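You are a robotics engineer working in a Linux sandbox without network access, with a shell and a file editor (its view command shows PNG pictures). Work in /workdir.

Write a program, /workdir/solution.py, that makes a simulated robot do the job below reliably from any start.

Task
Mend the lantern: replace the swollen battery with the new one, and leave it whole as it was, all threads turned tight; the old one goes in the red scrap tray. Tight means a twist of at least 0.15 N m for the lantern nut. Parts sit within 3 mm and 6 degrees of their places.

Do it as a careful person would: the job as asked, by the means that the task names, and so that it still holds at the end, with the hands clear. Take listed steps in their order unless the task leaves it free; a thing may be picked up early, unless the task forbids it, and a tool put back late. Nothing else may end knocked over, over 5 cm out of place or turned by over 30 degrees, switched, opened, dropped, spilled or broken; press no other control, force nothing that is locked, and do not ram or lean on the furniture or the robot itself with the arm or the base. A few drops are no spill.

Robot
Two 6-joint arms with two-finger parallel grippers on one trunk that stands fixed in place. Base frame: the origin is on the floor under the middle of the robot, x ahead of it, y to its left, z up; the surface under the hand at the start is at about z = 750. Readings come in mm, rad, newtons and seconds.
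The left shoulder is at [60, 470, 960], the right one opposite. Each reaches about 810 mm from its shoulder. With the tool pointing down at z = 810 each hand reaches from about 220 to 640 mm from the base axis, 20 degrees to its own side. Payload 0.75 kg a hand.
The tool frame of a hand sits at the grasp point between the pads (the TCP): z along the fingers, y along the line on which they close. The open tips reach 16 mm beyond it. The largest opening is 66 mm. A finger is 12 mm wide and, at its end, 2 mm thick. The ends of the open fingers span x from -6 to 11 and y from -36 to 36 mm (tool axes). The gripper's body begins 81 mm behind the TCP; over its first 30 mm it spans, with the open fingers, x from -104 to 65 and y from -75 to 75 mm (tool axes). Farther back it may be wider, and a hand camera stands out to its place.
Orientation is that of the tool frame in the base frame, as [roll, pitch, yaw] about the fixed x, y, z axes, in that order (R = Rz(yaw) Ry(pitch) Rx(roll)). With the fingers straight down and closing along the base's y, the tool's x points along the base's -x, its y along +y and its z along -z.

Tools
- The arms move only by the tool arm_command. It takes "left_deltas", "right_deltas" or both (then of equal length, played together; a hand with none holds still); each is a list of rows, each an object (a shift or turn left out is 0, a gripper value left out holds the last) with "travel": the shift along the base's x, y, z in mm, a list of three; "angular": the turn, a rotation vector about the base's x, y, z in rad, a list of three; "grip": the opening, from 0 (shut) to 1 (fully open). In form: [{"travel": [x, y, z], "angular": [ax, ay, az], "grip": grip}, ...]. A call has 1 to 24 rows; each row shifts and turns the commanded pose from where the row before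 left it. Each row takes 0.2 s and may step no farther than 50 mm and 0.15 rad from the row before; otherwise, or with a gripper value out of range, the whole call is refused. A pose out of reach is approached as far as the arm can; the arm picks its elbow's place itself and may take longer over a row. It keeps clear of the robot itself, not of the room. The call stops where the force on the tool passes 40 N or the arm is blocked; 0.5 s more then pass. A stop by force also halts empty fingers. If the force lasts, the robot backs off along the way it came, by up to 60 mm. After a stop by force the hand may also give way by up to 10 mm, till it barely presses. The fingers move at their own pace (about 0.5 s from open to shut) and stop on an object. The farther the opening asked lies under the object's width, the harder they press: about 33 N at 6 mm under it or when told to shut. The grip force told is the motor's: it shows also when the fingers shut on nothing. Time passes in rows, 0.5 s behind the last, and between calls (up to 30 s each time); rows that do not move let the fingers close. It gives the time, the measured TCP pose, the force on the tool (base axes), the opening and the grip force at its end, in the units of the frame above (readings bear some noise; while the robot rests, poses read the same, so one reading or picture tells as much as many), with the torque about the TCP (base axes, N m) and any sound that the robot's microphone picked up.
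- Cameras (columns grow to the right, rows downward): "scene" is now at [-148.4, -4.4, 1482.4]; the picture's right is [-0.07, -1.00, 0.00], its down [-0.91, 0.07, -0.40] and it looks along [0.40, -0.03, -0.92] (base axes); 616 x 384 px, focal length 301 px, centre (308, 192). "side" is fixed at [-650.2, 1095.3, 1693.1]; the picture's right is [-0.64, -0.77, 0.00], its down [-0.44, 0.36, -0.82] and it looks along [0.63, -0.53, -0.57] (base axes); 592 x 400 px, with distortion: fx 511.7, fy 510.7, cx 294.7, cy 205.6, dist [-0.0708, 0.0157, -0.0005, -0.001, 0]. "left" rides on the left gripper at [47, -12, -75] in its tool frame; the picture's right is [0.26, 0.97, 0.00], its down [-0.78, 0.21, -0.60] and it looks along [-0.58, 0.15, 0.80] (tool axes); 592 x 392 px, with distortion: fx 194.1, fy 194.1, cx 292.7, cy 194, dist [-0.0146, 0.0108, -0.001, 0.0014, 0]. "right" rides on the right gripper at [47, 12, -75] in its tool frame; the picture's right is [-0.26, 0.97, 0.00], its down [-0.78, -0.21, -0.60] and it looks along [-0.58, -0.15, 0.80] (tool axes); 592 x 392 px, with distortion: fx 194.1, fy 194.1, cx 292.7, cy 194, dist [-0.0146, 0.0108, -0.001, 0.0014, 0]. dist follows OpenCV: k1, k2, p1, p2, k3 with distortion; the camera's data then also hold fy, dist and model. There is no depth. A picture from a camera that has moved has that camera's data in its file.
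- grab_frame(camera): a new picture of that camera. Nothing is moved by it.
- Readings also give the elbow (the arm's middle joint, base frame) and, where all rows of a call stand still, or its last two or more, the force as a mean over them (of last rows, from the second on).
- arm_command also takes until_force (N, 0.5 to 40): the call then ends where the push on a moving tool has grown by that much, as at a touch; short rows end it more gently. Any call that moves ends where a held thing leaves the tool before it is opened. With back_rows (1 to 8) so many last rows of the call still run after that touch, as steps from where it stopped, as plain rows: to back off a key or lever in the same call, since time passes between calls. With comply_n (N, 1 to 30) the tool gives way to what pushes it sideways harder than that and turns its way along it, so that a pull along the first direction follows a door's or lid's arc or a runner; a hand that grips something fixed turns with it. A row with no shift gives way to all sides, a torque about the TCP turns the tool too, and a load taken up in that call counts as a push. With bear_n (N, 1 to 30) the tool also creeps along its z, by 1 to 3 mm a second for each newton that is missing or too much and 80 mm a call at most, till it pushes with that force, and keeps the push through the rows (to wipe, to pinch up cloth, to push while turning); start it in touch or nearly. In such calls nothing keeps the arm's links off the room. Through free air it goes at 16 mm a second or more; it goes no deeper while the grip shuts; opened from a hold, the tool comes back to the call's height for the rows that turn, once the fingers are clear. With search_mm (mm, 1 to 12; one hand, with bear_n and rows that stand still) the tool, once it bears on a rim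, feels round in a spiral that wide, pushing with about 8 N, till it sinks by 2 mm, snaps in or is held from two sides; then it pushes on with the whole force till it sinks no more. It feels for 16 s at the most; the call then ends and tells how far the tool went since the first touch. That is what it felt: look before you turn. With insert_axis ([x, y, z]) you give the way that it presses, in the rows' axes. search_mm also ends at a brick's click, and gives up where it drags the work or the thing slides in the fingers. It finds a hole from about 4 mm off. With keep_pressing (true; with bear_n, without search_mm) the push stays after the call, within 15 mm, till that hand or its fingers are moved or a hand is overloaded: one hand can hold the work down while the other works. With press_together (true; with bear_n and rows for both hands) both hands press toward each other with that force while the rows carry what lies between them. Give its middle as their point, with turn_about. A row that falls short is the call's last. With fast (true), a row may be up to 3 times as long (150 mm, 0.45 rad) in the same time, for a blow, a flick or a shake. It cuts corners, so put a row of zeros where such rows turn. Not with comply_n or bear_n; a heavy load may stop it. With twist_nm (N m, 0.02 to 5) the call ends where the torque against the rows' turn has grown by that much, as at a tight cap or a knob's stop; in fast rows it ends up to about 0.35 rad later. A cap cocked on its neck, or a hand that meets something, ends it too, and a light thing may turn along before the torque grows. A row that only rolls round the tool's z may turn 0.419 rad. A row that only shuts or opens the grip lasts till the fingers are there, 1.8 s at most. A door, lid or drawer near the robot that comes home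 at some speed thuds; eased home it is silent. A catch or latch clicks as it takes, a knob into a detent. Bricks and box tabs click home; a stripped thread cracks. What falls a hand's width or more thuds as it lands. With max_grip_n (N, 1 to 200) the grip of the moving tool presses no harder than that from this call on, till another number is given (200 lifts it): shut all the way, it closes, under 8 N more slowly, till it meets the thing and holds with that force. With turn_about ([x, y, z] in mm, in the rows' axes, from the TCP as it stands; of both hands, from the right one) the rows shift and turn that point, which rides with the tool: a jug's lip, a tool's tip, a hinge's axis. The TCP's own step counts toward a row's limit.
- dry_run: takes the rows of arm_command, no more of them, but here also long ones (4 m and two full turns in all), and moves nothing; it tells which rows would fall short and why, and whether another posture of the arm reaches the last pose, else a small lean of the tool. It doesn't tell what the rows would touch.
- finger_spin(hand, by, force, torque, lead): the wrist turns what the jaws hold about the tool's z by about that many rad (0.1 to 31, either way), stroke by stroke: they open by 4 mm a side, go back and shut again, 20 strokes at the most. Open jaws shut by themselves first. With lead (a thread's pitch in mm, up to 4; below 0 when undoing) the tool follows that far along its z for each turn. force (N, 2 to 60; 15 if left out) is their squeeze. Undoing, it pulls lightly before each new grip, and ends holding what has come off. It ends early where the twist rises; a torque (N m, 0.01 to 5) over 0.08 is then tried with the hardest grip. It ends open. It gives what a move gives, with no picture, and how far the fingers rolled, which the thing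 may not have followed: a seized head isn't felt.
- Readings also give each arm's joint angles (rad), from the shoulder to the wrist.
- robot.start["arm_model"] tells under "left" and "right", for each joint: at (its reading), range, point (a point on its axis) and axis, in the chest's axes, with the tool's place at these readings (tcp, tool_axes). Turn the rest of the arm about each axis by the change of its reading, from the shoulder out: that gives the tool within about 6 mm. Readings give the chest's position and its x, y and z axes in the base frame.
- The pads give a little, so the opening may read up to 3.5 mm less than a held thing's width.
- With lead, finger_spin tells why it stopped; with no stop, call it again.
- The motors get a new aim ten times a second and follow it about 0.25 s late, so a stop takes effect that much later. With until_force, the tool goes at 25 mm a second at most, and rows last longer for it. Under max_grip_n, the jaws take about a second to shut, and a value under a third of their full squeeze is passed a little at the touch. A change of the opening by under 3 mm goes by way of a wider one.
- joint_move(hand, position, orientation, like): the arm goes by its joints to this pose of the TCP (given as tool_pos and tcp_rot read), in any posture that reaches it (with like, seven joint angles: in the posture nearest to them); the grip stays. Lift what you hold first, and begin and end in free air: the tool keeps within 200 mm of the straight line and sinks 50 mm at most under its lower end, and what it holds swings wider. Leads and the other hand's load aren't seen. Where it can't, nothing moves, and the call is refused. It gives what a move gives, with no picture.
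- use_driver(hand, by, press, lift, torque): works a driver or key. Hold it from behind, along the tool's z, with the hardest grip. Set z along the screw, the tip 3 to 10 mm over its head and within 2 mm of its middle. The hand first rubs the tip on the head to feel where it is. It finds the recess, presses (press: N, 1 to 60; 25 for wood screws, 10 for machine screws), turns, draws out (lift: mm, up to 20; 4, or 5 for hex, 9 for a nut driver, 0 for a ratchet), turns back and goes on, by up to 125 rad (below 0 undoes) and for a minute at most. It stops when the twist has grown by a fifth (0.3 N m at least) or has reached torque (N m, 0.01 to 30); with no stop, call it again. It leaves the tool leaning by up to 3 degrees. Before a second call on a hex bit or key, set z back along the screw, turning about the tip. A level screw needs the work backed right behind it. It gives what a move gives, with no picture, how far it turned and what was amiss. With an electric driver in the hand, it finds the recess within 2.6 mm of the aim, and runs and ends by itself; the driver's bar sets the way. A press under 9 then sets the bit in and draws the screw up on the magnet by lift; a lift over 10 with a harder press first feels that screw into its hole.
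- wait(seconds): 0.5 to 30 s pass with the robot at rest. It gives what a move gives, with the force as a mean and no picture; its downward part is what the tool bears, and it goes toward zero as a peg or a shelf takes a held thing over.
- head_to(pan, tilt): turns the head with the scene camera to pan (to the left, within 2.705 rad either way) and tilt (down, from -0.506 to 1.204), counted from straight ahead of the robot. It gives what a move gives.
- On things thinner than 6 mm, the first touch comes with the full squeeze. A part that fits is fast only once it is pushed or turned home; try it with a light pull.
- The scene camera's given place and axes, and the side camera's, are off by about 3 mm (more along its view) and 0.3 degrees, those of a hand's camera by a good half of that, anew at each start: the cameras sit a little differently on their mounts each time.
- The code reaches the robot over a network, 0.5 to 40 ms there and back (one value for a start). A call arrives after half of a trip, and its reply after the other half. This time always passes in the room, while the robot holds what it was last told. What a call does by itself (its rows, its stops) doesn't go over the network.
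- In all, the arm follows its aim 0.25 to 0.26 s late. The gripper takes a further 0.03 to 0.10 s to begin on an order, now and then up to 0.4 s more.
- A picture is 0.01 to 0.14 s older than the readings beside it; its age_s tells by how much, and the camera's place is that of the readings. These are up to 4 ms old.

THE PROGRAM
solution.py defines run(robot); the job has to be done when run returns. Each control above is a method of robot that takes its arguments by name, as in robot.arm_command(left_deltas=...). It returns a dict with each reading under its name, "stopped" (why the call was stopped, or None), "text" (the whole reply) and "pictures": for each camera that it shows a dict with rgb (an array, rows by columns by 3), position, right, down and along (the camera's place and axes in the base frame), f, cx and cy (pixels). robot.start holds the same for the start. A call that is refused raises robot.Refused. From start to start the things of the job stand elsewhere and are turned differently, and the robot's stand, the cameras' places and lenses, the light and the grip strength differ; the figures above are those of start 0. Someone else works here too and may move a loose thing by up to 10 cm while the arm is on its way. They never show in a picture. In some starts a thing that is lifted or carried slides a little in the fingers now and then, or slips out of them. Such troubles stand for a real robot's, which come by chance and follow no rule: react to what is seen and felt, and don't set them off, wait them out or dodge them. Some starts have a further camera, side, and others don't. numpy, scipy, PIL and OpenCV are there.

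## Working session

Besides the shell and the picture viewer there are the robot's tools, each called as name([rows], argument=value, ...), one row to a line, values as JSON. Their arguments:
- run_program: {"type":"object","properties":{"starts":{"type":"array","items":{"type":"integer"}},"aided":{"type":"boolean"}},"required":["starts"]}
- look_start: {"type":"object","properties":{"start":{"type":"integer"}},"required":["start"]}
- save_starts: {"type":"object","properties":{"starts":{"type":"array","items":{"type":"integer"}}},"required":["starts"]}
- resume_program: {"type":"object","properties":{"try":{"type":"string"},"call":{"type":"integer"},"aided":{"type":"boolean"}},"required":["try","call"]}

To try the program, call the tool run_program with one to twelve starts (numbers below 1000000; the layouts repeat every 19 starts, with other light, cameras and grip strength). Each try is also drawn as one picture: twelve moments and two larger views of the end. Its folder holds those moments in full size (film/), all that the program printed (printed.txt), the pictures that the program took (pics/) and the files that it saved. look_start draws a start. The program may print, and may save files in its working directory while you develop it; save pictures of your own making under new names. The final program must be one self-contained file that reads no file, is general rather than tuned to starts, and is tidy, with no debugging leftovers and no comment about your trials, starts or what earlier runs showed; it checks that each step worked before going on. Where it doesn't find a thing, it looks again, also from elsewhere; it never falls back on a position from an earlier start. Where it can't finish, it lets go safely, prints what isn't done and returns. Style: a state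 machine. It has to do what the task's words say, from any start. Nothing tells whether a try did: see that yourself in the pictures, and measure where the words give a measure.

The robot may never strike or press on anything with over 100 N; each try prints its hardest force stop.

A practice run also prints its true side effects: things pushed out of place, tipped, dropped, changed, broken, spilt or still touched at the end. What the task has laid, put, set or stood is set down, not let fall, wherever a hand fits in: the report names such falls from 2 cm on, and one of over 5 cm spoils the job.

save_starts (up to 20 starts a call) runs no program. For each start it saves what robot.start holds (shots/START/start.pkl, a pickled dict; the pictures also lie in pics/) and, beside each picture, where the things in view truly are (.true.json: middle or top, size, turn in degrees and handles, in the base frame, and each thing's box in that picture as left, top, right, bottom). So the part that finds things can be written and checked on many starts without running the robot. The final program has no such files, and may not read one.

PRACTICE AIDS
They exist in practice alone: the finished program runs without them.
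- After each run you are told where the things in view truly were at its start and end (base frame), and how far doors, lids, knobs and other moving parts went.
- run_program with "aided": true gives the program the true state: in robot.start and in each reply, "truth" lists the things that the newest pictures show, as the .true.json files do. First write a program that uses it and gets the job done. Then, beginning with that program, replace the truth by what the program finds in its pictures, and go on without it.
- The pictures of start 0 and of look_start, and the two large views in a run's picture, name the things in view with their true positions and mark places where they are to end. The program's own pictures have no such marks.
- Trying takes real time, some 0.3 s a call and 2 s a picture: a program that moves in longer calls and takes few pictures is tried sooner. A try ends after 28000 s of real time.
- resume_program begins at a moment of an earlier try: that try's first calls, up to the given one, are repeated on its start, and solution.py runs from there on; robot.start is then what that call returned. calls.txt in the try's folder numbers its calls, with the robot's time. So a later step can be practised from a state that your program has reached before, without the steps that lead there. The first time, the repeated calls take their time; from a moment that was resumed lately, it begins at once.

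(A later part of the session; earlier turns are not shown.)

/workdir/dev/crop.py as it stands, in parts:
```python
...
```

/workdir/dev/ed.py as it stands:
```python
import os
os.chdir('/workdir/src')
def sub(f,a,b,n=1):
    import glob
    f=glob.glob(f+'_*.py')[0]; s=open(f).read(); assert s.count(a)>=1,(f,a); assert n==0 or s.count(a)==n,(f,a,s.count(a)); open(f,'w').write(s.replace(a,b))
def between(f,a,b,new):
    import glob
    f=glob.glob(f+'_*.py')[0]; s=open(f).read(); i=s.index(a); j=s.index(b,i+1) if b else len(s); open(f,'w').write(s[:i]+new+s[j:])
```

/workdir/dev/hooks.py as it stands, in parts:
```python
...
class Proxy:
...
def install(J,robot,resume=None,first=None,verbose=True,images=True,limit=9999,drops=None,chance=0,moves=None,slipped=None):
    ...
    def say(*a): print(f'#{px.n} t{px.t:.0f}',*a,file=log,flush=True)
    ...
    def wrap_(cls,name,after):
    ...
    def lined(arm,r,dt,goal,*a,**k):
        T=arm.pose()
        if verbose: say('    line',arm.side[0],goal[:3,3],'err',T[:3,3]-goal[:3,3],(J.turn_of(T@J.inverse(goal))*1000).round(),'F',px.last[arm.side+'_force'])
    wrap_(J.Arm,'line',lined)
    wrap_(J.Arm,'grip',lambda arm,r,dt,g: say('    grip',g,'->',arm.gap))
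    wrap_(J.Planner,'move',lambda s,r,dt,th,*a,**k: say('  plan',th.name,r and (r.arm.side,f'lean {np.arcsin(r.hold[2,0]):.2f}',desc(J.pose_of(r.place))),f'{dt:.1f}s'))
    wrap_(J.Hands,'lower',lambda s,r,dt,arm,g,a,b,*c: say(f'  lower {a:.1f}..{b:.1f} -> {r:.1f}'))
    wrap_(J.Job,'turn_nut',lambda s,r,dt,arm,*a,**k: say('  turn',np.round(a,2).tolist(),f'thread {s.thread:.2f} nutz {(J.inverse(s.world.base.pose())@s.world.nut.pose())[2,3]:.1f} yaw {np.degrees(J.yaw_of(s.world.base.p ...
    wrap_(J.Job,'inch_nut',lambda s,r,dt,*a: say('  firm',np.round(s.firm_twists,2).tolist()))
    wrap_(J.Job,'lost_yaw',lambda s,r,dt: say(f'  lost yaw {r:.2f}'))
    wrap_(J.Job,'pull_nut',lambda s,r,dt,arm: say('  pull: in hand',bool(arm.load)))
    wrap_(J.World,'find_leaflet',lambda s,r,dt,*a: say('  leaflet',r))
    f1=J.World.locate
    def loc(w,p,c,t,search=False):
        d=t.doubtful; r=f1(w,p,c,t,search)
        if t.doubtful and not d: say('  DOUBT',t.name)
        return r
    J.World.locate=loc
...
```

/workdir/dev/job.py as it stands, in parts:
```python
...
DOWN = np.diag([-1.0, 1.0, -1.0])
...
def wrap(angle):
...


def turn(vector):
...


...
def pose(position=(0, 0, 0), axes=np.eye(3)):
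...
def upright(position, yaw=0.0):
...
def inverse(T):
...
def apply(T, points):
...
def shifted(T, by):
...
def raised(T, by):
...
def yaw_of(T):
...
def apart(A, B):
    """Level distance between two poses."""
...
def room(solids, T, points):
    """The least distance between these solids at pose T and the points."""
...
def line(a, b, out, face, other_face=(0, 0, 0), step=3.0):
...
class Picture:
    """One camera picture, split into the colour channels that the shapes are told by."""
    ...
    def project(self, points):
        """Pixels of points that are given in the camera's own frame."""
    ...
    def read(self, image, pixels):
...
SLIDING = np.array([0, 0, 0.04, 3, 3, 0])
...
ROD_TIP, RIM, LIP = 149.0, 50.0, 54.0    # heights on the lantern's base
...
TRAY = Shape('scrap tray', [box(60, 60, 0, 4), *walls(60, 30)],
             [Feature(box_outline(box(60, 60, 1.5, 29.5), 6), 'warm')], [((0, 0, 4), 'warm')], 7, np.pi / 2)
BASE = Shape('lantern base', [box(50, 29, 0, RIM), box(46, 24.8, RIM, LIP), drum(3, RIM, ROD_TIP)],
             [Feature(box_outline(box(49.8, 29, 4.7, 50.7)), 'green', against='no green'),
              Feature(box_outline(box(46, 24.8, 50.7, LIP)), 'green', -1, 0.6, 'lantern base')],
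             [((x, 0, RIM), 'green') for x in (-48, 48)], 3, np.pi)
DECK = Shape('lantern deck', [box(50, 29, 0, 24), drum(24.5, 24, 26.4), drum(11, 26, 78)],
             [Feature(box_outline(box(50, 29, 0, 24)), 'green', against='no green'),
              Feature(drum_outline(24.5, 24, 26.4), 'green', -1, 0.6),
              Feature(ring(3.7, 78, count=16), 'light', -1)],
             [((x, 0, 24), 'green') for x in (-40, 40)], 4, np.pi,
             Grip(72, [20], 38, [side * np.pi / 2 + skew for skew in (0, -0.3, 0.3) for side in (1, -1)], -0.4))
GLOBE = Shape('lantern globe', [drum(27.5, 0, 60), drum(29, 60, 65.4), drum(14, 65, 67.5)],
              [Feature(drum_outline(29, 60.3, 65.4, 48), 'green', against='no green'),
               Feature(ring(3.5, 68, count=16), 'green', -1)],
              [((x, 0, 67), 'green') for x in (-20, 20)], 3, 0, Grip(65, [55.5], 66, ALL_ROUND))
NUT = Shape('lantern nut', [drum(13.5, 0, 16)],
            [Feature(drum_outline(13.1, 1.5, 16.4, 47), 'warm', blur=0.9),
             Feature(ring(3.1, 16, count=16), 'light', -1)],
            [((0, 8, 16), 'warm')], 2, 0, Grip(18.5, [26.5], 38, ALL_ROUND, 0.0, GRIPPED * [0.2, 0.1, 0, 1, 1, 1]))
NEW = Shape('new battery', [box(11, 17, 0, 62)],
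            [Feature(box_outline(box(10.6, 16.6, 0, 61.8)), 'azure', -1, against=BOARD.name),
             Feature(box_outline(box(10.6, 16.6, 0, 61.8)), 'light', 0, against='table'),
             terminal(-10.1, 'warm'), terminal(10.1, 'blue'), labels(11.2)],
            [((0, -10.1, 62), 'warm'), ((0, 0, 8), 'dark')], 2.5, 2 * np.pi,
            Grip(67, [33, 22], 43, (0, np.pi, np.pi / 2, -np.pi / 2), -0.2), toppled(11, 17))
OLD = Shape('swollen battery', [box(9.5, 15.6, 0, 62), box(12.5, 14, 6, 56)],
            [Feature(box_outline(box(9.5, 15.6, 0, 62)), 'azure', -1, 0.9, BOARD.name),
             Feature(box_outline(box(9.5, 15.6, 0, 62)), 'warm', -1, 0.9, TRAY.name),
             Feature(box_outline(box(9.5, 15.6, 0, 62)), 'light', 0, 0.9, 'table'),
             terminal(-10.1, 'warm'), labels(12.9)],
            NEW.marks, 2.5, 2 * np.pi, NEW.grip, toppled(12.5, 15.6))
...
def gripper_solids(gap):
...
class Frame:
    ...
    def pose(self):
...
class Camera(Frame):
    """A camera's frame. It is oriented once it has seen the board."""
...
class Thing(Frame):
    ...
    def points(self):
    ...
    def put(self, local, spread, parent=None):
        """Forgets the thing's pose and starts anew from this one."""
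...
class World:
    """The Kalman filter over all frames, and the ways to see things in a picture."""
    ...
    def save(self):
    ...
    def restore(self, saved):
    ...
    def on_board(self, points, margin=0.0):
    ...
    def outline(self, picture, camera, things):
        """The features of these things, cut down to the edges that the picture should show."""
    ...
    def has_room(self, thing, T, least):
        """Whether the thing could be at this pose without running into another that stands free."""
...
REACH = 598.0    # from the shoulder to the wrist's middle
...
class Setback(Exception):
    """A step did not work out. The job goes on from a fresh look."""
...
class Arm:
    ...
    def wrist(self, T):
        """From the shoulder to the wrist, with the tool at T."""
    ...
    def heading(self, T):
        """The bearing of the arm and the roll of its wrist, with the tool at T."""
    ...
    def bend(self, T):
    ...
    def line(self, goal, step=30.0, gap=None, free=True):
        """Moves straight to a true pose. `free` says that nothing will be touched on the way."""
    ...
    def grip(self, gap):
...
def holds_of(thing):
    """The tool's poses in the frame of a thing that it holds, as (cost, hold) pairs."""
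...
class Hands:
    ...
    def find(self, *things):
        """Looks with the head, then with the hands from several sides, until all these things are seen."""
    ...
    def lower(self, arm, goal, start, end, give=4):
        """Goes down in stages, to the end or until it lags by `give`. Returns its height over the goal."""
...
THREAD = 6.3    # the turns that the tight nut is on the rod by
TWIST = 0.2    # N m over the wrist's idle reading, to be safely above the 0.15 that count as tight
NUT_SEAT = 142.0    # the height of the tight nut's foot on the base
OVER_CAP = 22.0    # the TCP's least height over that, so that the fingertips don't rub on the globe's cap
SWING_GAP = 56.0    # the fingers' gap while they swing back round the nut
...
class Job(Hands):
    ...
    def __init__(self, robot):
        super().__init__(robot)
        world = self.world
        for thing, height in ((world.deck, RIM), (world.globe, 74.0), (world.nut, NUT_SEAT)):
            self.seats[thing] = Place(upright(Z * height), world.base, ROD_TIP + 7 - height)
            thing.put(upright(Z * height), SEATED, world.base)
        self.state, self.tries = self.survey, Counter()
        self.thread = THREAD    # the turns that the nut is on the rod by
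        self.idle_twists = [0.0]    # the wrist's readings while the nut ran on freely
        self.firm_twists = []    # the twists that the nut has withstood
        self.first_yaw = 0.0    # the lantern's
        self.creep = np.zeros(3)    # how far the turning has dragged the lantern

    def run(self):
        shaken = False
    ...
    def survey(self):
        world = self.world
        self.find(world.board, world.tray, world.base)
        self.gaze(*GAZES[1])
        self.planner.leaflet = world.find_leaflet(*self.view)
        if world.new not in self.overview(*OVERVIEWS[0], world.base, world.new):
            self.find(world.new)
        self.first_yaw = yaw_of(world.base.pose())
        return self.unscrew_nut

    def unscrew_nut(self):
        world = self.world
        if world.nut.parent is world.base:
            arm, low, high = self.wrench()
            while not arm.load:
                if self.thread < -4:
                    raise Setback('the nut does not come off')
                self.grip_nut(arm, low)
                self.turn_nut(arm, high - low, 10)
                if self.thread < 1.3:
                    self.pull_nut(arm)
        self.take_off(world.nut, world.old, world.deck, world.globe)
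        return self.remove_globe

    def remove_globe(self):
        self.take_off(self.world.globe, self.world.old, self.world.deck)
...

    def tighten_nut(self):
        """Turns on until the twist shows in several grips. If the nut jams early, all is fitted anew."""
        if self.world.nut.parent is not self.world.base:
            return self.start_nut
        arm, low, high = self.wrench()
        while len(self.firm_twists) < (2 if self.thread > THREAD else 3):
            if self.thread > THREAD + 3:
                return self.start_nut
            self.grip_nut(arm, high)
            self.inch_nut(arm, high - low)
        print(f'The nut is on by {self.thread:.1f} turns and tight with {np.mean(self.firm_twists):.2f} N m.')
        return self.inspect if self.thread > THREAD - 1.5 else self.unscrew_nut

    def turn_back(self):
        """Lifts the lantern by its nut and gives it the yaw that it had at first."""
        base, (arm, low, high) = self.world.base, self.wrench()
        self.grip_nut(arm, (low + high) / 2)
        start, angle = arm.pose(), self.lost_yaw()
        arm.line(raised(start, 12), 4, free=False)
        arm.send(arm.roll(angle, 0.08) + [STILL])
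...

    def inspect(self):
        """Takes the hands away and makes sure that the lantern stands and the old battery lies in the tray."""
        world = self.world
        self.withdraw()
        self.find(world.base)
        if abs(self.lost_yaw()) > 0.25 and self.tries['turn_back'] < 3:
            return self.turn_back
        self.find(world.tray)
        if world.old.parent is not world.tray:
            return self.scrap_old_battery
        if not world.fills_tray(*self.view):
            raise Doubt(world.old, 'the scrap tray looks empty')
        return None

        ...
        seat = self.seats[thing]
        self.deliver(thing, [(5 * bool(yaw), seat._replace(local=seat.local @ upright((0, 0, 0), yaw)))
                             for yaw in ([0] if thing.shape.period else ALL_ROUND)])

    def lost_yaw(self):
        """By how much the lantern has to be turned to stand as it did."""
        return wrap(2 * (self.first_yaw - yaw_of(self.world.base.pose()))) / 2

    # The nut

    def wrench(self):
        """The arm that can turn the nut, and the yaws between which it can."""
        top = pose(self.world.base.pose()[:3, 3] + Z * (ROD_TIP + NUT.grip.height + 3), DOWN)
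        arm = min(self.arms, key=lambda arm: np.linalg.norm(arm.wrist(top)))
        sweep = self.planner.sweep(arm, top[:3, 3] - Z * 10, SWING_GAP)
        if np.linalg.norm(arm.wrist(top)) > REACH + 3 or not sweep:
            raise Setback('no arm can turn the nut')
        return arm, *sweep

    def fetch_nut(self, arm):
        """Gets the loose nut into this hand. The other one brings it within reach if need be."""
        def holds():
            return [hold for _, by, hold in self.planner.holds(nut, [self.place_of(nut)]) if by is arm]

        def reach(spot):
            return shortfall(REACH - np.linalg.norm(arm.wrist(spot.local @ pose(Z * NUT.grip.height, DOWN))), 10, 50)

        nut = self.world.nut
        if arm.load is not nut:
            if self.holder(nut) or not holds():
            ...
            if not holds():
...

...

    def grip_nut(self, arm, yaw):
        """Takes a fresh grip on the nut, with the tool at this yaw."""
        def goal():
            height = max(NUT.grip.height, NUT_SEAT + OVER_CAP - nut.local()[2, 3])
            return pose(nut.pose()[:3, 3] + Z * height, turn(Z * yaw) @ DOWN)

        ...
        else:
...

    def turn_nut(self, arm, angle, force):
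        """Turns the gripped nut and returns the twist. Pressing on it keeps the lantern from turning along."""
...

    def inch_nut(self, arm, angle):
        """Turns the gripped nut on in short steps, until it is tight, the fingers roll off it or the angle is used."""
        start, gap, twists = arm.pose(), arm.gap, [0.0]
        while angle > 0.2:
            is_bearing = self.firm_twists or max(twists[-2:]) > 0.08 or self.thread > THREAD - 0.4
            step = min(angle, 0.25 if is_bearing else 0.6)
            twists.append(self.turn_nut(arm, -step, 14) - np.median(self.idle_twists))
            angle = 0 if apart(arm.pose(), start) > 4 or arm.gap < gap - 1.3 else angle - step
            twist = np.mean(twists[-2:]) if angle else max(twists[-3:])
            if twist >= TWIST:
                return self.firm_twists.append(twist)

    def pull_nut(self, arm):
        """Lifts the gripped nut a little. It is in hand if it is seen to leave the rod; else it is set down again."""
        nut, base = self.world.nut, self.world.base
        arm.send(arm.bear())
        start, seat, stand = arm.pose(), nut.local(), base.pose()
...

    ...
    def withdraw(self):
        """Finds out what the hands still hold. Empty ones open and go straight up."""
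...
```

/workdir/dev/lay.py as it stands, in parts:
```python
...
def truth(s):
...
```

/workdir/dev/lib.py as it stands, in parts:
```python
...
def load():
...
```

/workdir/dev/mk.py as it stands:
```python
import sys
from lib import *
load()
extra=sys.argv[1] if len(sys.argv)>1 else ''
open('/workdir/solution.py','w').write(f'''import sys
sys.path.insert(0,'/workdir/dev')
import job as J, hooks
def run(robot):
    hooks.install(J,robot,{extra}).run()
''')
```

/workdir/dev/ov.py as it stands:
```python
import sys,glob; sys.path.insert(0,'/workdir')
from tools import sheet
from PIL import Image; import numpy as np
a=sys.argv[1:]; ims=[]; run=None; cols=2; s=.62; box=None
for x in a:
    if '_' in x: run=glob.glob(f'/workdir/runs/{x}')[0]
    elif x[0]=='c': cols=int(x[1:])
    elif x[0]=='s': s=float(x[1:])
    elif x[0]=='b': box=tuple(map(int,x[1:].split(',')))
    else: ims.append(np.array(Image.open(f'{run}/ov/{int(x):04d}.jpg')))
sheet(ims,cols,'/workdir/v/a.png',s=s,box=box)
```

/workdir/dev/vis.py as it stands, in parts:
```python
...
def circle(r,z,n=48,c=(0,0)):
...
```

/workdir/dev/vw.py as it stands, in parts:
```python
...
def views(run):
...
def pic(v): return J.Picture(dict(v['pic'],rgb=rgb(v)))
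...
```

```bash
cd /workdir/dev; export OMP_NUM_THREADS=1; cat events.py; python events.py 2>&1 | tail -60; python - <<'E'
from lib import *
J=load()
from lay import truth
import numpy as np
for k in range(19):
    T=truth(k); b=np.array(T['lantern base']['centre']); n=np.array(T['new battery']['centre']); bo=T['blue repair board']
    w=lambda p,z,s: np.linalg.norm([p[0]-60,p[1]-470*s,z+199.7-960])
    print(k,b[:2],round(w(b,926.5,1)),round(w(b,926.5,-1)),'new',n[:2],round(w(n,843,1)),round(w(n,843,-1)),'board',bo['centre'][:2],bo['yaw'])
E
```

```text
"""jumps of things that no hand was near"""
import sys
from vw import *
np.set_printoptions(linewidth=200,suppress=True,precision=0)
for run in sys.argv[1:]:
    last={}; tools=[]; print(run)
    for v in views(run):
        if v['tool'] is not None: tools.append((v['n'],v['tool'][:3,3]))
        for n,t in v['truth'].items():
            c=t.get('centre',t.get('top'))
            if c is None: continue
            c=np.array(c)
            if n in last and np.linalg.norm(c-last[n][1])>6:
                near=min([np.linalg.norm(p-q) for k,p in tools if k>=last[n][0] for q in (c,last[n][1])],default=999)
                if near>62 and not (n in('lantern base','lantern deck','lantern globe','swollen battery','new battery') and np.linalg.norm(c-last[n][1])<20 and near<170): print('  ',last[n][0],'->',v['n'],n,last[n][1],c-last[n][1],'near',round(near),'tilt',t.get('tilt'))
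            last[n]=(v['n'],c)
0 [274. 182.] 395 706 new [277.  13.] 513 536 board [319.0, 194.0] -90.0
1 [310.  65.] 504 613 new [395. 107.] 501 672 board [326.0, 54.0] -87.0
2 [352. 116.] 488 675 new [365. 225.] 400 763 board [328.0, 162.0] -87.0
3 [495. 166.] 556 788 new [511.  54.] 619 696 board [452.0, 48.0] -90.0
4 [330.  60.] 518 618 new [ 335. -122.] 658 451 board [360.0, 34.0] -88.0Traceback (most recent call last):
  File "<stdin>", line 6, in <module>
KeyError: 'blue repair board'
```

```bash
cd /workdir/dev; export OMP_NUM_THREADS=1; python events.py $(cd ../runs; ls -d 02[3-9]_* 03[01]_* | while read r; do [ -f $r/views.pkl ] && echo $r; done) 2>&1 | awk '/^0/{r=$0;next}{print r,$0}' | cut -c1-130 | tail -45; python - <<'E'
from lib import *
J=load()
from lay import truth
import numpy as np
for k in range(19):
    T=truth(k); b=np.array(T['lantern base']['centre']); n=np.array(T['new battery']['centre']); bo=T.get('blue repair board',{})
    w=lambda p,z,s: np.linalg.norm([p[0]-60,p[1]-470*s,z+199.7-960])
    print(k,b[:2],round(w(b,926.5,1)),round(w(b,926.5,-1)),'new',n[:2],round(w(n,843,1)),round(w(n,843,-1)),'board',bo.get('centre'),bo.get('yaw'))
E
```

```text
023_start38    382 -> 384 lantern globe [370. 176. 790.] [ 9. 54.  0.] near 69 tilt 0
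027_start42    234 -> 245 new battery [ 335. -123.  788.] [  6.  48. -21.] near 88 tilt 90
027_start44    343 -> 345 lantern deck [351. -79. 795.] [65. -1.  0.] near 72 tilt 0
027_start47    309 -> 317 new battery [ 381. -118.  773.] [  5. -41.   0.] near 82 tilt 90
029_start26    262 -> 291 red probe plug [645. 224. 754.] [ 6. -2.  0.] near 164 tilt 0
029_start26    275 -> 291 black probe lead [646. 219. 754.] [ 8. -4.  0.] near 174 tilt None
029_start42    233 -> 244 new battery [ 335. -123.  788.] [ 10.  50. -21.] near 91 tilt 90
029_start53    540 -> 558 new battery [341. 149. 793.] [20. -2.  0.] near 132 tilt 0
031_start194    493 -> 495 lantern globe [418. 104. 790.] [-22.  57.   0.] near 68 tilt 0
031_start194    495 -> 503 lantern globe [396. 161. 790.] [-11.  32.   0.] near 93 tilt 0
0 [274. 182.] 395 706 new [277.  13.] 513 536 board [319.0, 194.0, 754.0] -90.0
1 [310.  65.] 504 613 new [395. 107.] 501 672 board [326.0, 54.0, 754.0] -87.0
2 [352. 116.] 488 675 new [365. 225.] 400 763 board [328.0, 162.0, 754.0] -87.0
3 [495. 166.] 556 788 new [511.  54.] 619 696 board [452.0, 48.0, 754.0] -90.0
4 [330.  60.] 518 618 new [ 335. -122.] 658 451 board [360.0, 34.0, 754.0] -88.0
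5 [302. 188.] 407 721 new [385.  80.] 514 644 board None None
6 [335.  29.] 546 594 new [458. 102.] 548 702 board [380.0, 50.0, 754.0] -90.0
7 [366. 134.] 484 697 new [497. 258.] 493 853 board [419.0, 145.0, 754.0] -91.0
8 [366. 276.] 399 823 new [402. -22.] 605 570 board [329.0, 154.0, 754.0] -87.0
9 [402.  46.] 570 641 new [ 368. -116.] 667 476 board [425.0, 4.0, 754.0] -90.0
10 [330.  28.] 544 590 new [ 338. -113.] 651 460 board [334.0, 59.0, 754.0] -89.0
11 [406.  86.] 543 676 new [304. 155.] 407 676 board [366.0, 139.0, 754.0] -86.0
12 [487. 114.] 580 742 new [524. 262.] 515 871 board [480.0, 147.0, 754.0] -92.0
13 [315.  81.] 494 629 new [307. -29.] 563 512 board [323.0, 117.0, 754.0] -90.0
14 [457.  59.] 595 682 new [462. -61.] 671 579 board [463.0, 55.0, 754.0] -93.0
15 [357. 118.] 490 679 new [333. -15.] 563 537 board [366.0, 152.0, 754.0] -90.0
16 [312.  57.] 512 607 new [ 356. -103.] 650 479 board [317.0, -2.0, 754.0] -89.0
17 [341. 246.] 396 787 new [367.  24.] 548 587 board [353.0, 210.0, 754.0] -90.0
18 [297. 112.] 460 650 new [318. 221.] 368 742 board [322.0, 155.0, 754.0] -88.0
```

```bash
cd /workdir/dev; export OMP_NUM_THREADS=1; python - <<'E'
from ed import *
sub('h',"OVER_CAP = 22.0","OVER_CAP = 24.0")
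sub('h',"""        self.creep = np.zeros(3)    # how far the turning has dragged the lantern
""","""        self.creep = np.zeros(3)    # how far the turning has dragged the lantern
        self.offset = np.zeros(3)    # how far it has been set from its place on purpose
""")
sub('h',"""        self.first_yaw = yaw_of(world.base.pose())
        return self.unscrew_nut
""",'''        self.first_yaw = yaw_of(world.base.pose())
        return self.draw_near

    def draw_near(self):
        """Sets the lantern nearer to an arm if its nut is at the end of that arm's reach."""
        def is_fit(shift):
            T = shifted(world.base.pose(), shift)
            return (self.spare_reach(arm, shift) > 28 and world.has_room(world.base, T, 20)
                    and world.on_board(apply(T, world.base.skin), 10).all())

        world, arm = self.world, self.nearer_arm()
        if self.spare_reach(arm) < 12 and self.tries['draw_near'] < 5:
            for shift in sorted(np.mgrid[-90:1:5, -90:91:5, 0:1].reshape(3, -1).T, key=np.linalg.norm):
                if is_fit(shift):
                    self.shift_lantern(shift, 0.0)
                    return self.draw_near
        return self.unscrew_nut
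''')
between('h',"    def tighten_nut(self):","    def inspect(self):",'''    def tighten_nut(self):
        """Turns on until the twist shows in several grips, the last among them. After an early jam it starts over."""
        if self.world.nut.parent is not self.world.base:
            return self.start_nut
        arm, low, high = self.wrench()
        while len(self.firm_twists) < (2 if self.thread > THREAD else 3):
            if self.thread > THREAD + 3:
                return self.start_nut
            self.grip_nut(arm, high)
            twist = self.inch_nut(arm, high - low)
            self.firm_twists = self.firm_twists + [twist] if twist >= TWIST else self.firm_twists[1:]
        print(f'The nut is on by {self.thread:.1f} turns and tight with {np.mean(self.firm_twists):.2f} N m.')
        return self.inspect if self.thread > THREAD - 1.5 else self.unscrew_nut

    def set_back(self):
        self.shift_lantern(-self.offset, self.lost_yaw())
        return self.inspect

''')
sub('h',"""        if abs(self.lost_yaw()) > 0.25 and self.tries['turn_back'] < 3:
            return self.turn_back
""","""        if (abs(self.lost_yaw()) > 0.25 or np.linalg.norm(self.offset) > 12) and self.tries['set_back'] < 3:
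            return self.set_back
""")
between('h',"    # The nut\n","    def fetch_nut",'''    def shift_lantern(self, shift, angle):
        """Lifts the closed lantern a little by its nut, and shifts and turns it. The tool leans for more reach."""
        base, arm = self.world.base, self.nearer_arm()
        lean = np.clip((25 - min(self.spare_reach(arm), self.spare_reach(arm, shift))) / 180, 0, 0.45)
        self.grip_nut(arm, arm.heading(pose(base.pose()[:3, 3], DOWN))[0] - angle / 2, lean)
        start, stand = arm.pose(), base.pose()
        goal = shifted(stand, shift) @ upright((0, 0, 0), angle)
        end = goal @ inverse(stand) @ start
        for T in (start, end):
            arm.line(raised(T, 12), 4, free=False)
        self.lower(arm, end, 12, -2)
        base.put(goal, 2 * SLIDING)
        self.withdraw()
        self.find(base)
        self.offset += (base.pose() - stand)[:3, 3]

    # The nut

    def over_rod(self):
        """The tool's highest pose while it works the nut."""
        return pose(self.world.base.pose()[:3, 3] + Z * (ROD_TIP + NUT.grip.height + 3), DOWN)

    def spare_reach(self, arm, shift=0.0):
        return REACH - np.linalg.norm(arm.wrist(shifted(self.over_rod(), shift)))

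    def nearer_arm(self):
        return max(self.arms, key=self.spare_reach)

    def wrench(self):
        """The arm that can turn the nut, and the yaws between which it can."""
        arm = self.nearer_arm()
        sweep = self.planner.sweep(arm, self.over_rod()[:3, 3] - Z * 10, SWING_GAP)
        if self.spare_reach(arm) < -3 - self.planner.slack or not sweep:
            raise Setback('no arm can turn the nut')
        return arm, *sweep

''')
sub('h','''    def grip_nut(self, arm, yaw):
        """Takes a fresh grip on the nut, with the tool at this yaw."""''','''    def grip_nut(self, arm, yaw, lean=0.0):
        """Takes a fresh grip on the nut, with the tool at this yaw and lean."""''')
sub('h',"return pose(nut.pose()[:3, 3] + Z * height, turn(Z * yaw) @ DOWN)","return pose(nut.pose()[:3, 3] + Z * height, turn(Z * yaw) @ DOWN @ turn(Y * -lean))")
between('h',"    def inch_nut","    def pull_nut",'''    def inch_nut(self, arm, angle):
        """Turns the gripped nut on in short steps and returns the twist.

        It ends when the nut is tight, when the fingers roll off it or slide down it, or when the angle is used up.
        """
        start, gap, twists = arm.pose(), arm.gap, [0.0]
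        while np.mean(twists[-2:]) < TWIST:
            is_bearing = self.firm_twists or max(twists[-2:]) > 0.08 or self.thread > THREAD - 0.4
            step = min(angle, 0.25 if is_bearing else 0.6)
            twists.append(self.turn_nut(arm, -step, 14) - np.median(self.idle_twists))
            angle -= step
            if angle < 0.2 or apart(arm.pose(), start) > 4 or (start - arm.pose())[2, 3] > 5.5 or arm.gap < gap - 1.3:
                return max(twists[-3:])
        return np.mean(twists[-2:])

''')
E
sed -i "s/say('  firm',np.round(s.firm_twists,2).tolist())/say('  firm',round(r,2),np.round(s.firm_twists,2).tolist())/" hooks.py
python - <<'E'
s=open('/workdir/dev/hooks.py').read()
s=s.replace("    wrap_(J.Job,'lost_yaw'","    wrap_(J.Job,'shift_lantern',lambda s,r,dt,*a: say('  SHIFTED',a,'offset',s.offset,'spare',s.spare_reach(s.nearer_arm())))\n    wrap_(J.Job,'lost_yaw'")
open('/workdir/dev/hooks.py','w').write(s)
E
python mk.py "limit=1100"; grep -n "peer\|SETBACK" ../runs/031_start196/log.txt ../runs/031_start203/log.txt ../runs/031_start193/log.txt | cut -c1-220; cat t_plan.py
```

```text
../runs/031_start196/log.txt:211:#210 t284   peer swollen battery None truly ([331.0, 58.0, 793.0], 'yaw', -83.0, 'tilt', 0)
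../runs/031_start196/log.txt:212:#210 t284 SETBACK find_old_battery Setback('the old battery is not to be seen')
../runs/031_start196/log.txt:223:#221 t300   peer swollen battery (array([-26.1,   0.1,   5. ]), np.float64(-0.01)) truly ([331.0, 58.0, 793.0], 'yaw', -83.0, 'tilt', 0)
../runs/031_start203/log.txt:191:#190 t265   peer swollen battery None truly ([335.0, 102.0, 793.0], 'yaw', -141.0, 'tilt', 0)
../runs/031_start203/log.txt:192:#190 t265 SETBACK find_old_battery Setback('the old battery is not to be seen')
../runs/031_start203/log.txt:203:#201 t282   peer swollen battery (array([26.6,  0.1,  4.9]), np.float64(-3.14)) truly ([335.0, 102.0, 793.0], 'yaw', -141.0, 'tilt', 0)
../runs/031_start193/log.txt:195:#195 t270   peer swollen battery (array([-26.3,   0.5,   5. ]), np.float64(-0.0)) truly ([485.0, 191.0, 793.0], 'yaw', -85.0, 'tilt', 0)
../runs/031_start193/log.txt:281:#267 t375 SETBACK fit_new_battery Doubt('no arm can bring the new battery to a free spot')
../runs/031_start193/log.txt:292:#275 t386 SETBACK fit_new_battery Doubt('no arm can bring the new battery to a free spot')
../runs/031_start193/log.txt:299:#277 t388 SETBACK fit_new_battery Doubt('no arm can bring the new battery to a free spot')
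../runs/031_start193/log.txt:369:#337 t467 SETBACK fit_deck Setback('the left arm did not get there: stopped in row 10 (left hand): the held thing left the tool; the commanded pose is now the measured one')
from lib import *
J=load(); from job import *
import time
from lay import truth
np.set_printoptions(linewidth=200,suppress=True,precision=0)
ims=[]
for s in map(int,sys.argv[1:] or range(19)):
    class Rb: start=pickle.load(open(f'/workdir/shots/{s}/start.pkl','rb'))
    T=truth(s); j=Job(Rb); w=j.world; P=j.planner
    h=j.head; p=Picture(Rb.start['pictures']['scene']); h.anchor=p.given
    for t in (w.board,w.tray): w.locate(p,h,t,True)
    for t,n in ((w.base,'lantern nut'),(w.new,'new battery')): t.put(upright((*T[n]['centre'][:2],756),np.radians(T[n]['yaw'])),SLIDING)
    j.right.parked=True; P.leaflet=w.find_leaflet(p,h)
    im=np.full((300,460,3),255,np.uint8); ims.append(im)
    def draw(t,c=(255,0,0)):
        pts=t.points() if t is not w.board else apply(t.pose(),[[210,105,0],[210,-105,0],[-210,-105,0],[-210,105,0]])
        q=apply(inverse(pose(w.board.pose()[:3,3])),pts); cv2.polylines(im,[cv2.convexHull(np.c_[230-q[:,1],150-q[:,0]].astype(np.int32))],True,c,1)
    for t in (w.board,w.base,w.new): draw(t,(0,0,0))
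    cv2.putText(im,str(s),(5,20),0,.6,(0,0,0))
    out=[f"wall {P.leaflet:.0f}"]; t0=time.time()
    def carry(thing,places,next_arm=None):
        m=places() and P.move(thing,P.holds(thing,[j.place_of(thing)]),places(),next_arm,0)
        if not m: return False
        thing.put(m.place.local,SEATED,m.place.parent); out.append(f"{thing.name.split()[-1][:3] if 'batt' not in thing.name else thing.name[:3]}:{m.arm.side[0]}{np.arcsin(m.hold[2,0]):.1f}{'n' if abs(m.hold[0,1])>.9 and 'batt' in thing.name else ''}"+(f"{pose_of(m.place)[:2,3]}" if not m.place.parent else '>'))
        if not m.place.parent: draw(thing)
        for a in j.arms: a.parked=a is not m.arm
        return True
    j.carry=carry
    try:
        a,lo,hi=j.wrench(); out.append(f'sweep {hi-lo:.1f}')
        j.set_aside(w.nut,(w.old,w.deck,w.globe)); j.remove_globe(); j.remove_deck()
        j.seats[w.old]=j.seats[w.new]=Place(upright((-27,0,5)),w.base,LIP+3); w.old.put(upright((-27,0,5)),SEATED,w.base)
        j.scrap_old_battery(); j.fit_new_battery(); j.fit_deck(); j.fit_globe()
    except Setback as e: out.append('FAIL '+str(e))
    print(s,*out,f'{time.time()-t0:.0f}s',flush=True)
from tools import sheet; sheet(ims,4,'/workdir/v/a.png',s=.8)
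```

```bash
cd /workdir/dev; export OMP_NUM_THREADS=1; python ov.py 031_start196 210 221 c2 >/dev/null 2>&1; cp ../v/a.png ../v/p1.png; python crop.py 031_start196:210:old:60 031_start196:221:old:60 031_start203:190:old:60 031_start203:201:old:60; cp ../v/a.png ../v/p2.png; K="base new" W=170 ./lg.sh 031_start193 0 300 | grep -E "plan|SETB|STATE|DOUBT|RETR" 
```

```text
#0 STATE survey
#13 STATE unscrew_nut
#113 plan lantern nut ('left', 'lean -0.00', '[394.6 74.4 756] y90.1 t0.0') 0.4s
#129 STATE remove_globe
#129 plan lantern globe ('left', 'lean -0.20', '[454.5 44.5 756] y-44.9 t0.0') 2.2s
#144 plan lantern globe ('left', 'lean -0.20', '[454.8 44.5 756] y-44.8 t0.0') 0.2s
#160 STATE remove_deck
#160 plan lantern deck ('left', 'lean -0.40', '[404.3 184.4 756] y-89.8 t0.0') 0.0s
#175 plan lantern deck ('left', 'lean -0.41', '[404.3 184.4 756] y-89.8 t0.0') 0.0s
#191 STATE find_old_battery
#195 STATE scrap_old_battery
#195 plan swollen battery None 0.0s
#195 plan swollen battery ('left', 'lean 0.00', '[385 4.2 756] y0.2 t0.0') 3.2s
#208 plan swollen battery ('left', 'lean 0.00', '[385 4.2 756] y0.2 t0.0') 3.0s
#227 plan swollen battery ('right', 'lean -0.20', '[477.7 -288.7 754] y24.4 t0.0') 0.1s
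#248 plan swollen battery ('right', 'lean -0.20', '[476.1 -288.4 754] y24.0 t0.0') 0.1s
#267 STATE fit_new_battery
#267 plan new battery None 0.0s
#267 plan new battery None 0.0s
#267 plan new battery None 0.0s
#267 SETBACK fit_new_battery Doubt('no arm can bring the new battery to a free spot')
#275 STATE fit_new_battery
#275 plan new battery None 0.0s
#275 plan new battery None 0.0s
#275 plan new battery None 0.0s
#275 SETBACK fit_new_battery Doubt('no arm can bring the new battery to a free spot')
#277 STATE fit_new_battery
#277 plan new battery None 0.0s
#277 plan new battery None 0.0s
#277 plan new battery None 0.0s
#277 SETBACK fit_new_battery Doubt('no arm can bring the new battery to a free spot')
#279 STATE fit_new_battery
#279 plan new battery ('left', 'lean -0.20', '[497.9 189.7 761] y-85.1 t0.0') 0.0s
#296 plan new battery ('left', 'lean -0.19', '[497.7 189.6 761] y-85.0 t0.0') 0.0s
```

View /workdir/v/p2.png

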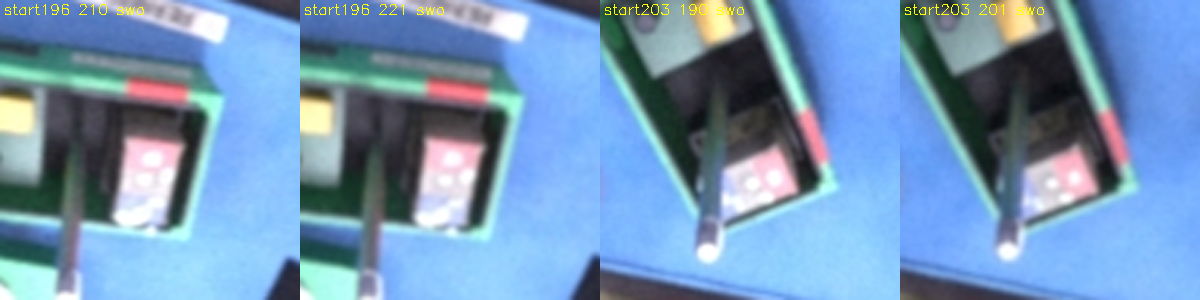

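```bash
cd /workdir/dev; export OMP_NUM_THREADS=1; cat > t_peer.py <<'E'
from vw import *
import re,sys
np.set_printoptions(linewidth=200,suppress=True,precision=2)
for f in sorted(glob.glob('/workdir/runs/0[1-9][0-9]_*/views.pkl')):
    run=f.split('/')[-2]; L=open(f.replace('views.pkl','log.txt')).read()
    ns=[int(m[1]) for m in re.finditer(r'STATE find_old_battery\n(?:(?!.*STATE).*\n)*?#(\d+) t\d+ +peer',L)]
    if not ns: continue
    for v in [v for v in views(run) if v['n'] in ns]:
        tr=v['truth'].get('swollen battery')
        if not tr: continue
        w=J.World(); cam=J.Camera(w,v['cam'],[0.0005]*3+[0.1]*3); p=pic(v)
        for t in w.things:
            if t.name in v['things'] and t is not w.old: t.put(v['things'][t.name],J.SEATED)
        saved=w.save(); S=[]; B=w.base.pose(); tb=v['truth']['lantern base']
        for x in (-27,27):
            for yaw in (0,np.pi):
                w.restore(saved); w.old.put(J.upright((x,0,5),yaw),3*J.SEATED,w.base)
                right=np.linalg.norm((w.old.pose()[:2,3]-B[:2,3])-(np.array(tr['centre'][:2])-tb['centre'][:2]))<10 and abs(J.wrap(J.yaw_of(w.old.pose())-np.radians(tr['yaw'])))<1
                s,n=w.fit(p,cam,lambda: w.outline(p,cam,[w.old]))
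                S.append((right,s,n,x,yaw))
        S.sort(key=lambda s:(-s[0],-s[1])); g=S[0]
        w.restore(saved); w.old.put(J.upright((g[3],0,5),g[4]),3*J.SEATED,w.base)
        px=p.project(J.apply(J.inverse(v['cam'])@w.old.pose(),[(x,s*y,62) for s in(-1,1) for x in (-5,0,5) for y in (7,10,13)]))
        print(run,v['n'],g[0],f'x{g[3]} yaw{g[4]:.0f}',*[f'{s[1]:.2f}/{s[2]}' for s in S],'warm',np.median(p.read(p.channels['warm'],px).reshape(2,-1),1))
E
python t_peer.py
```

```text
Traceback (most recent call last):
  File "/workdir/dev/t_peer.py", line 21, in <module>
    S.sort(key=lambda s:(-s[0],-s[1])); g=S[0]
    ~~~~~~^^^^^^^^^^^^^^^^^^^^^^^^^^^^
  File "/workdir/dev/t_peer.py", line 21, in <lambda>
    S.sort(key=lambda s:(-s[0],-s[1])); g=S[0]
                         ^^^^^
TypeError: The numpy boolean negative, the `-` operator, is not supported, use the `~` operator or the logical_not function instead.
```

```bash
cd /workdir/dev; export OMP_NUM_THREADS=1; sed -i 's/S.append((right,/S.append((int(right),/' t_peer.py; python t_peer.py
```

```text
023_start38 205 1 x27 yaw3 0.70/40 0.08/26 0.07/40 0.00/26 warm [ 61.6 -46.6]
023_start40 219 1 x-27 yaw0 0.96/26 0.00/25 0.00/40 0.00/40 warm [ 74.8 -19.6]
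023_start42 211 1 x-27 yaw0 0.88/26 0.03/40 0.03/40 0.00/25 warm [ 87.  -40.4]
023_start45 214 1 x-27 yaw0 0.68/40 0.07/40 0.00/40 0.00/40 warm [ 72.2 -28. ]
023_start49 232 1 x-27 yaw0 0.62/40 0.00/40 0.00/40 0.00/40 warm [ 53.8 -34.8]
027_start26 181 1 x-27 yaw0 0.62/40 0.00/37 0.00/40 0.00/40 warm [ 67.6 -27.8]
027_start30 226 1 x-27 yaw0 0.60/40 0.03/40 0.03/40 0.00/40 warm [ 56.2 -28. ]
027_start36 182 1 x27 yaw3 0.77/39 0.07/40 0.05/39 0.05/39 warm [ 64.6 -25.8]
027_start42 180 1 x-27 yaw0 0.88/26 0.00/25 0.00/40 0.00/40 warm [ 88.2 -41.4]
027_start44 220 1 x-27 yaw0 0.96/26 0.00/23 0.00/39 0.00/40 warm [ 85.2 -26.6]
027_start47 193 1 x-27 yaw0 0.96/26 0.00/24 0.00/40 0.00/40 warm [ 83. -19.]
029_start26 184 1 x-27 yaw0 0.60/40 0.03/40 0.03/40 0.00/40 warm [ 63.8 -26.6]
029_start30 196 1 x-27 yaw0 0.65/40 0.03/40 0.00/40 0.00/40 warm [ 65.2 -27.4]
029_start36 184 1 x27 yaw3 0.72/40 0.20/30 0.08/26 0.00/26 warm [ 66.8 -19.8]
029_start42 179 1 x-27 yaw0 0.96/26 0.00/24 0.00/40 0.00/40 warm [ 84.  -40.2]
029_start53 222 1 x-27 yaw0 0.62/39 0.00/39 0.00/39 0.00/39 warm [ 89.4 -44.2]
030_start2 180 1 x-27 yaw0 0.92/26 0.00/23 0.00/40 0.00/40 warm [ 91.6 -33.4]
030_start44 206 1 x-27 yaw0 0.92/26 0.03/40 0.03/40 0.00/23 warm [ 86.8 -30.2]
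030_start47 196 1 x-27 yaw0 0.96/26 0.00/26 0.00/40 0.00/40 warm [ 82.6 -14.2]
030_start53 194 1 x-27 yaw0 0.62/40 0.00/40 0.00/40 0.00/40 warm [ 84.2 -38.6]
030_start7 189 1 x-27 yaw0 0.68/40 0.06/36 0.03/40 0.00/40 warm [ 91.  -23.6]
031_start190 190 1 x27 yaw3 0.78/40 0.26/31 0.08/26 0.00/26 warm [ 86.4 -32. ]
031_start191 235 1 x-27 yaw0 0.64/39 0.00/29 0.00/39 0.00/39 warm [ 69.4 -12.6]
031_start193 195 1 x-27 yaw0 0.72/40 0.24/33 0.00/40 0.00/40 warm [117.2 -31.2]
031_start194 192 1 x-27 yaw0 0.92/26 0.03/40 0.00/26 0.00/40 warm [ 81.4 -34.4]
031_start195 187 1 x-27 yaw0 0.59/39 0.03/37 0.00/36 0.00/38 warm [ 97.2 -27.6]
031_start196 210 1 x-27 yaw0 0.41/37 0.07/27 0.03/40 0.03/40 warm [ 34.6 -12.8]
031_start196 221 1 x-27 yaw0 0.51/39 0.04/28 0.00/40 0.00/40 warm [ 41.2 -17.8]
031_start198 205 1 x-27 yaw0 0.88/26 0.00/40 0.00/40 0.00/40 warm [117.4 -26.4]
031_start199 215 1 x-27 yaw0 0.88/26 0.00/25 0.00/40 0.00/40 warm [ 56.2 -30.4]
031_start200 193 1 x-27 yaw0 0.88/26 0.03/40 0.00/26 0.00/40 warm [ 81.6 -26.2]
031_start202 213 1 x-27 yaw0 0.70/40 0.06/33 0.00/40 0.00/40 warm [ 71.6 -25.8]
031_start203 190 1 x27 yaw3 0.46/35 0.11/18 0.10/39 0.00/39 warm [ 31.6 -29.4]
031_start203 201 1 x27 yaw3 0.69/35 0.24/21 0.13/39 0.03/39 warm [ 54.8 -34.2]
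```

```bash
cd /workdir/dev; export OMP_NUM_THREADS=1; cat > ck.py <<'E'
import pickle,glob
from lib import load
J=load()
def ck(run,name):
    shapes={n:getattr(J,n) for n in 'BOARD TRAY BASE DECK GLOBE NUT NEW OLD'.split()}
    class U(pickle.Unpickler):
        def persistent_load(s,i): return None if i=='robot' else shapes[i]
        def find_class(s,m,n): return getattr(J,n) if hasattr(J,n) and m in('job','solution','__main__',J.__name__) else super().find_class(m,n)
    return U(open(sorted(glob.glob(f'/workdir/runs/{run}/ck_*{name}*.pkl'))[0],'rb')).load()[2]
E
python - <<'E'
from ck import *
from job import *
np.set_printoptions(linewidth=200,suppress=True,precision=1)
j=ck('031_start193','fit_new'); w=j.world; P=j.planner; P.slack=0
for t in w.things: print(t.name,t.pose()[:3,3],np.degrees(yaw_of(t.pose())).round())
g=gripper_solids(43)
for cost,hold in holds_of(w.new):
    T=w.new.pose()@hold; arm=j.left
    d=np.linalg.norm(arm.wrist(raised(T,20)))
    if d<612: print(f'yaw {np.degrees(yaw_of(T[:3,:3]@DOWN)):.0f} lean {np.arcsin(hold[2,0]):.1f} reach {d:.0f} roll {arm.heading(T)[1]:.2f} bend {arm.bend(raised(T,40)):.2f}',[(t.name[-5:],round(room(g,T,t.points()))) for t in (w.base,w.globe,w.deck,w.nut)])
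E
```

```text
repair board [464.4  44.6 756. ] 90.0
scrap tray [ 472.6 -291.9  750. ] 25.0
lantern base [500.3 162.8 756. ] -85.0
lantern deck [404.5 185.2 756. ] -90.0
lantern globe [453.7  45.  756. ] -45.0
lantern nut [393.8  73.8 756. ] 90.0
new battery [524.3  50.6 756. ] -35.0
swollen battery [ 475.6 -290.7  754. ] 25.0
yaw -35 lean -0.2 reach 592 roll 0.13 bend 1.34 [(' base', 1), ('globe', 10), (' deck', 100), ('n nut', 100)]
yaw -35 lean -0.4 reach 553 roll 0.14 bend 0.92 [(' base', 0), ('globe', 9), (' deck', 88), ('n nut', 92)]
yaw 145 lean 0.2 reach 592 roll -3.01 bend 1.34 [(' base', 0), ('globe', 12), (' deck', 100), ('n nut', 93)]
yaw 145 lean 0.4 reach 553 roll -3.00 bend 0.92 [(' base', 0), ('globe', 4), (' deck', 77), ('n nut', 85)]
```

```bash
cd /workdir/dev; export OMP_NUM_THREADS=1; python - <<'E'
from lib import *
J=load(); from job import *
import pickle,cv2
st=pickle.load(open('/workdir/shots/0/start.pkl','rb'))
ims=[]
for cam,side in (('scene','right'),('side','right'),('side','left')):
    d=st['pictures'][cam]; p=Picture(d)
    T=pose(st[side+'_tool_pos'],Rotation.from_euler('xyz',st[side+'_tcp_rot']).as_matrix())
    c=p.project(apply(inverse(p.given)@T,[0,0,-80])); h=110 if cam=='scene' else 60; s=500/(2*h)
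    M=np.array([[s,0,-s*(c[0]-h)],[0,s,-s*(c[1]-h)]]); im=cv2.warpAffine(np.ascontiguousarray(d['rgb'][...,::-1]),M,(500,500),flags=cv2.INTER_CUBIC)
    im=np.clip(255*(im/255)**.6,0,255).astype(np.uint8)
    q=p.project(apply(inverse(p.given)@T,[(-104,-75,-81),(65,-75,-81),(65,75,-81),(-104,75,-81)]))@M[:,:2].T+M[:,2]
    cv2.polylines(im,[q.astype(np.int32)],True,(0,255,255),1); ims.append(im)
cv2.imwrite('/workdir/v/a.png',np.hstack(ims))
E
```

```text
(no output)
```

View /workdir/v/a.png

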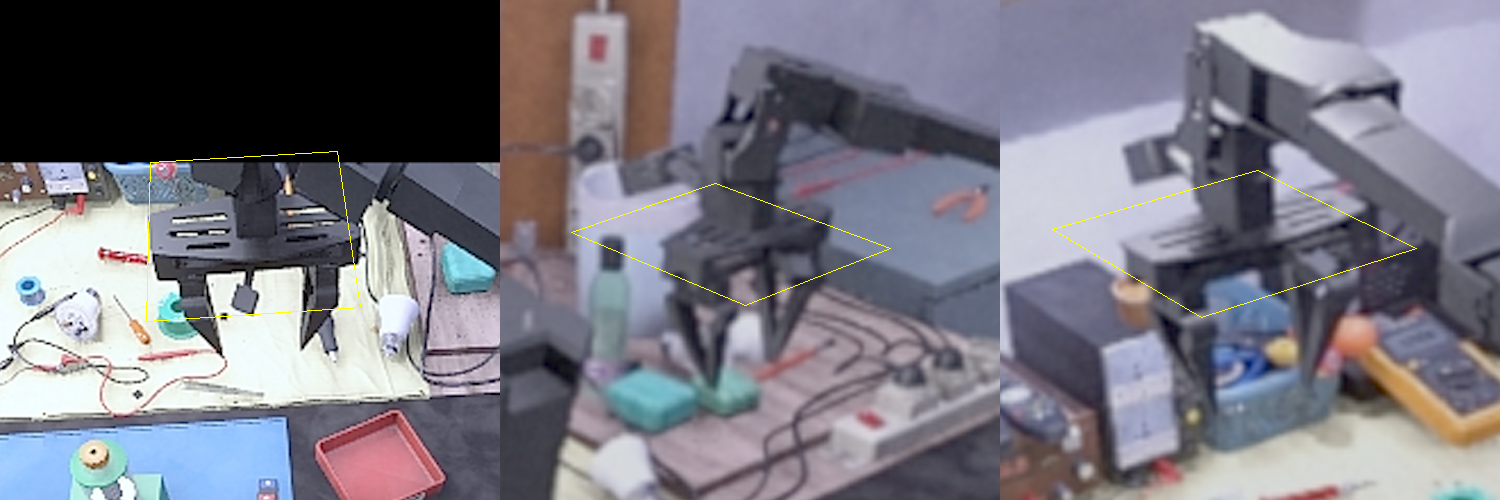

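```bash
cd /workdir/dev; export OMP_NUM_THREADS=1; python - <<'E'
from lib import *
J=load(); from job import *
import pickle,cv2
rows=[]
for s0 in (0,7):
  st=pickle.load(open(f'/workdir/shots/{s0}/start.pkl','rb')); ims=[]
  for cam,side in (('scene','right'),('side','right'),('side','left')):
    if cam not in st['pictures']: ims.append(np.zeros((440,440,3),np.uint8)); continue
    d=st['pictures'][cam]; p=Picture(d)
    T=pose(st[side+'_tool_pos'],Rotation.from_euler('xyz',st[side+'_tcp_rot']).as_matrix())
    c=p.project(apply(inverse(p.given)@T,[0,0,-90])); h=70 if cam=='scene' else 45; s=440/(2*h)
    M=np.array([[s,0,-s*(c[0]-h)],[0,s,-s*(c[1]-h)]]); im=cv2.warpAffine(np.ascontiguousarray(d['rgb'][...,::-1]),M,(440,440),flags=cv2.INTER_CUBIC)
    im=np.clip(255*(im/255)**.6,0,255).astype(np.uint8)
    for z,col in ((-97,(0,255,255)),):
      for x0,x1,y in ((-55,42,75),(-104,65,48)):
        q=p.project(apply(inverse(p.given)@T,[(x0,-y,z),(x1,-y,z),(x1,y,z),(x0,y,z)]))@M[:,:2].T+M[:,2]
        cv2.polylines(im,[q.astype(np.int32)],True,col,1)
    for P in ((0,33,16),(0,-33,16),(47,12 if side=='right' else -12,-75)):
        q=p.project(apply(inverse(p.given)@T,P))@M[:,:2].T+M[:,2]; cv2.circle(im,tuple(q.astype(int)),3,(0,0,255),1)
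    ims.append(im)
  rows.append(np.hstack(ims))
cv2.imwrite('/workdir/v/a.png',np.vstack(rows))
E
```

```text
(no output)
```

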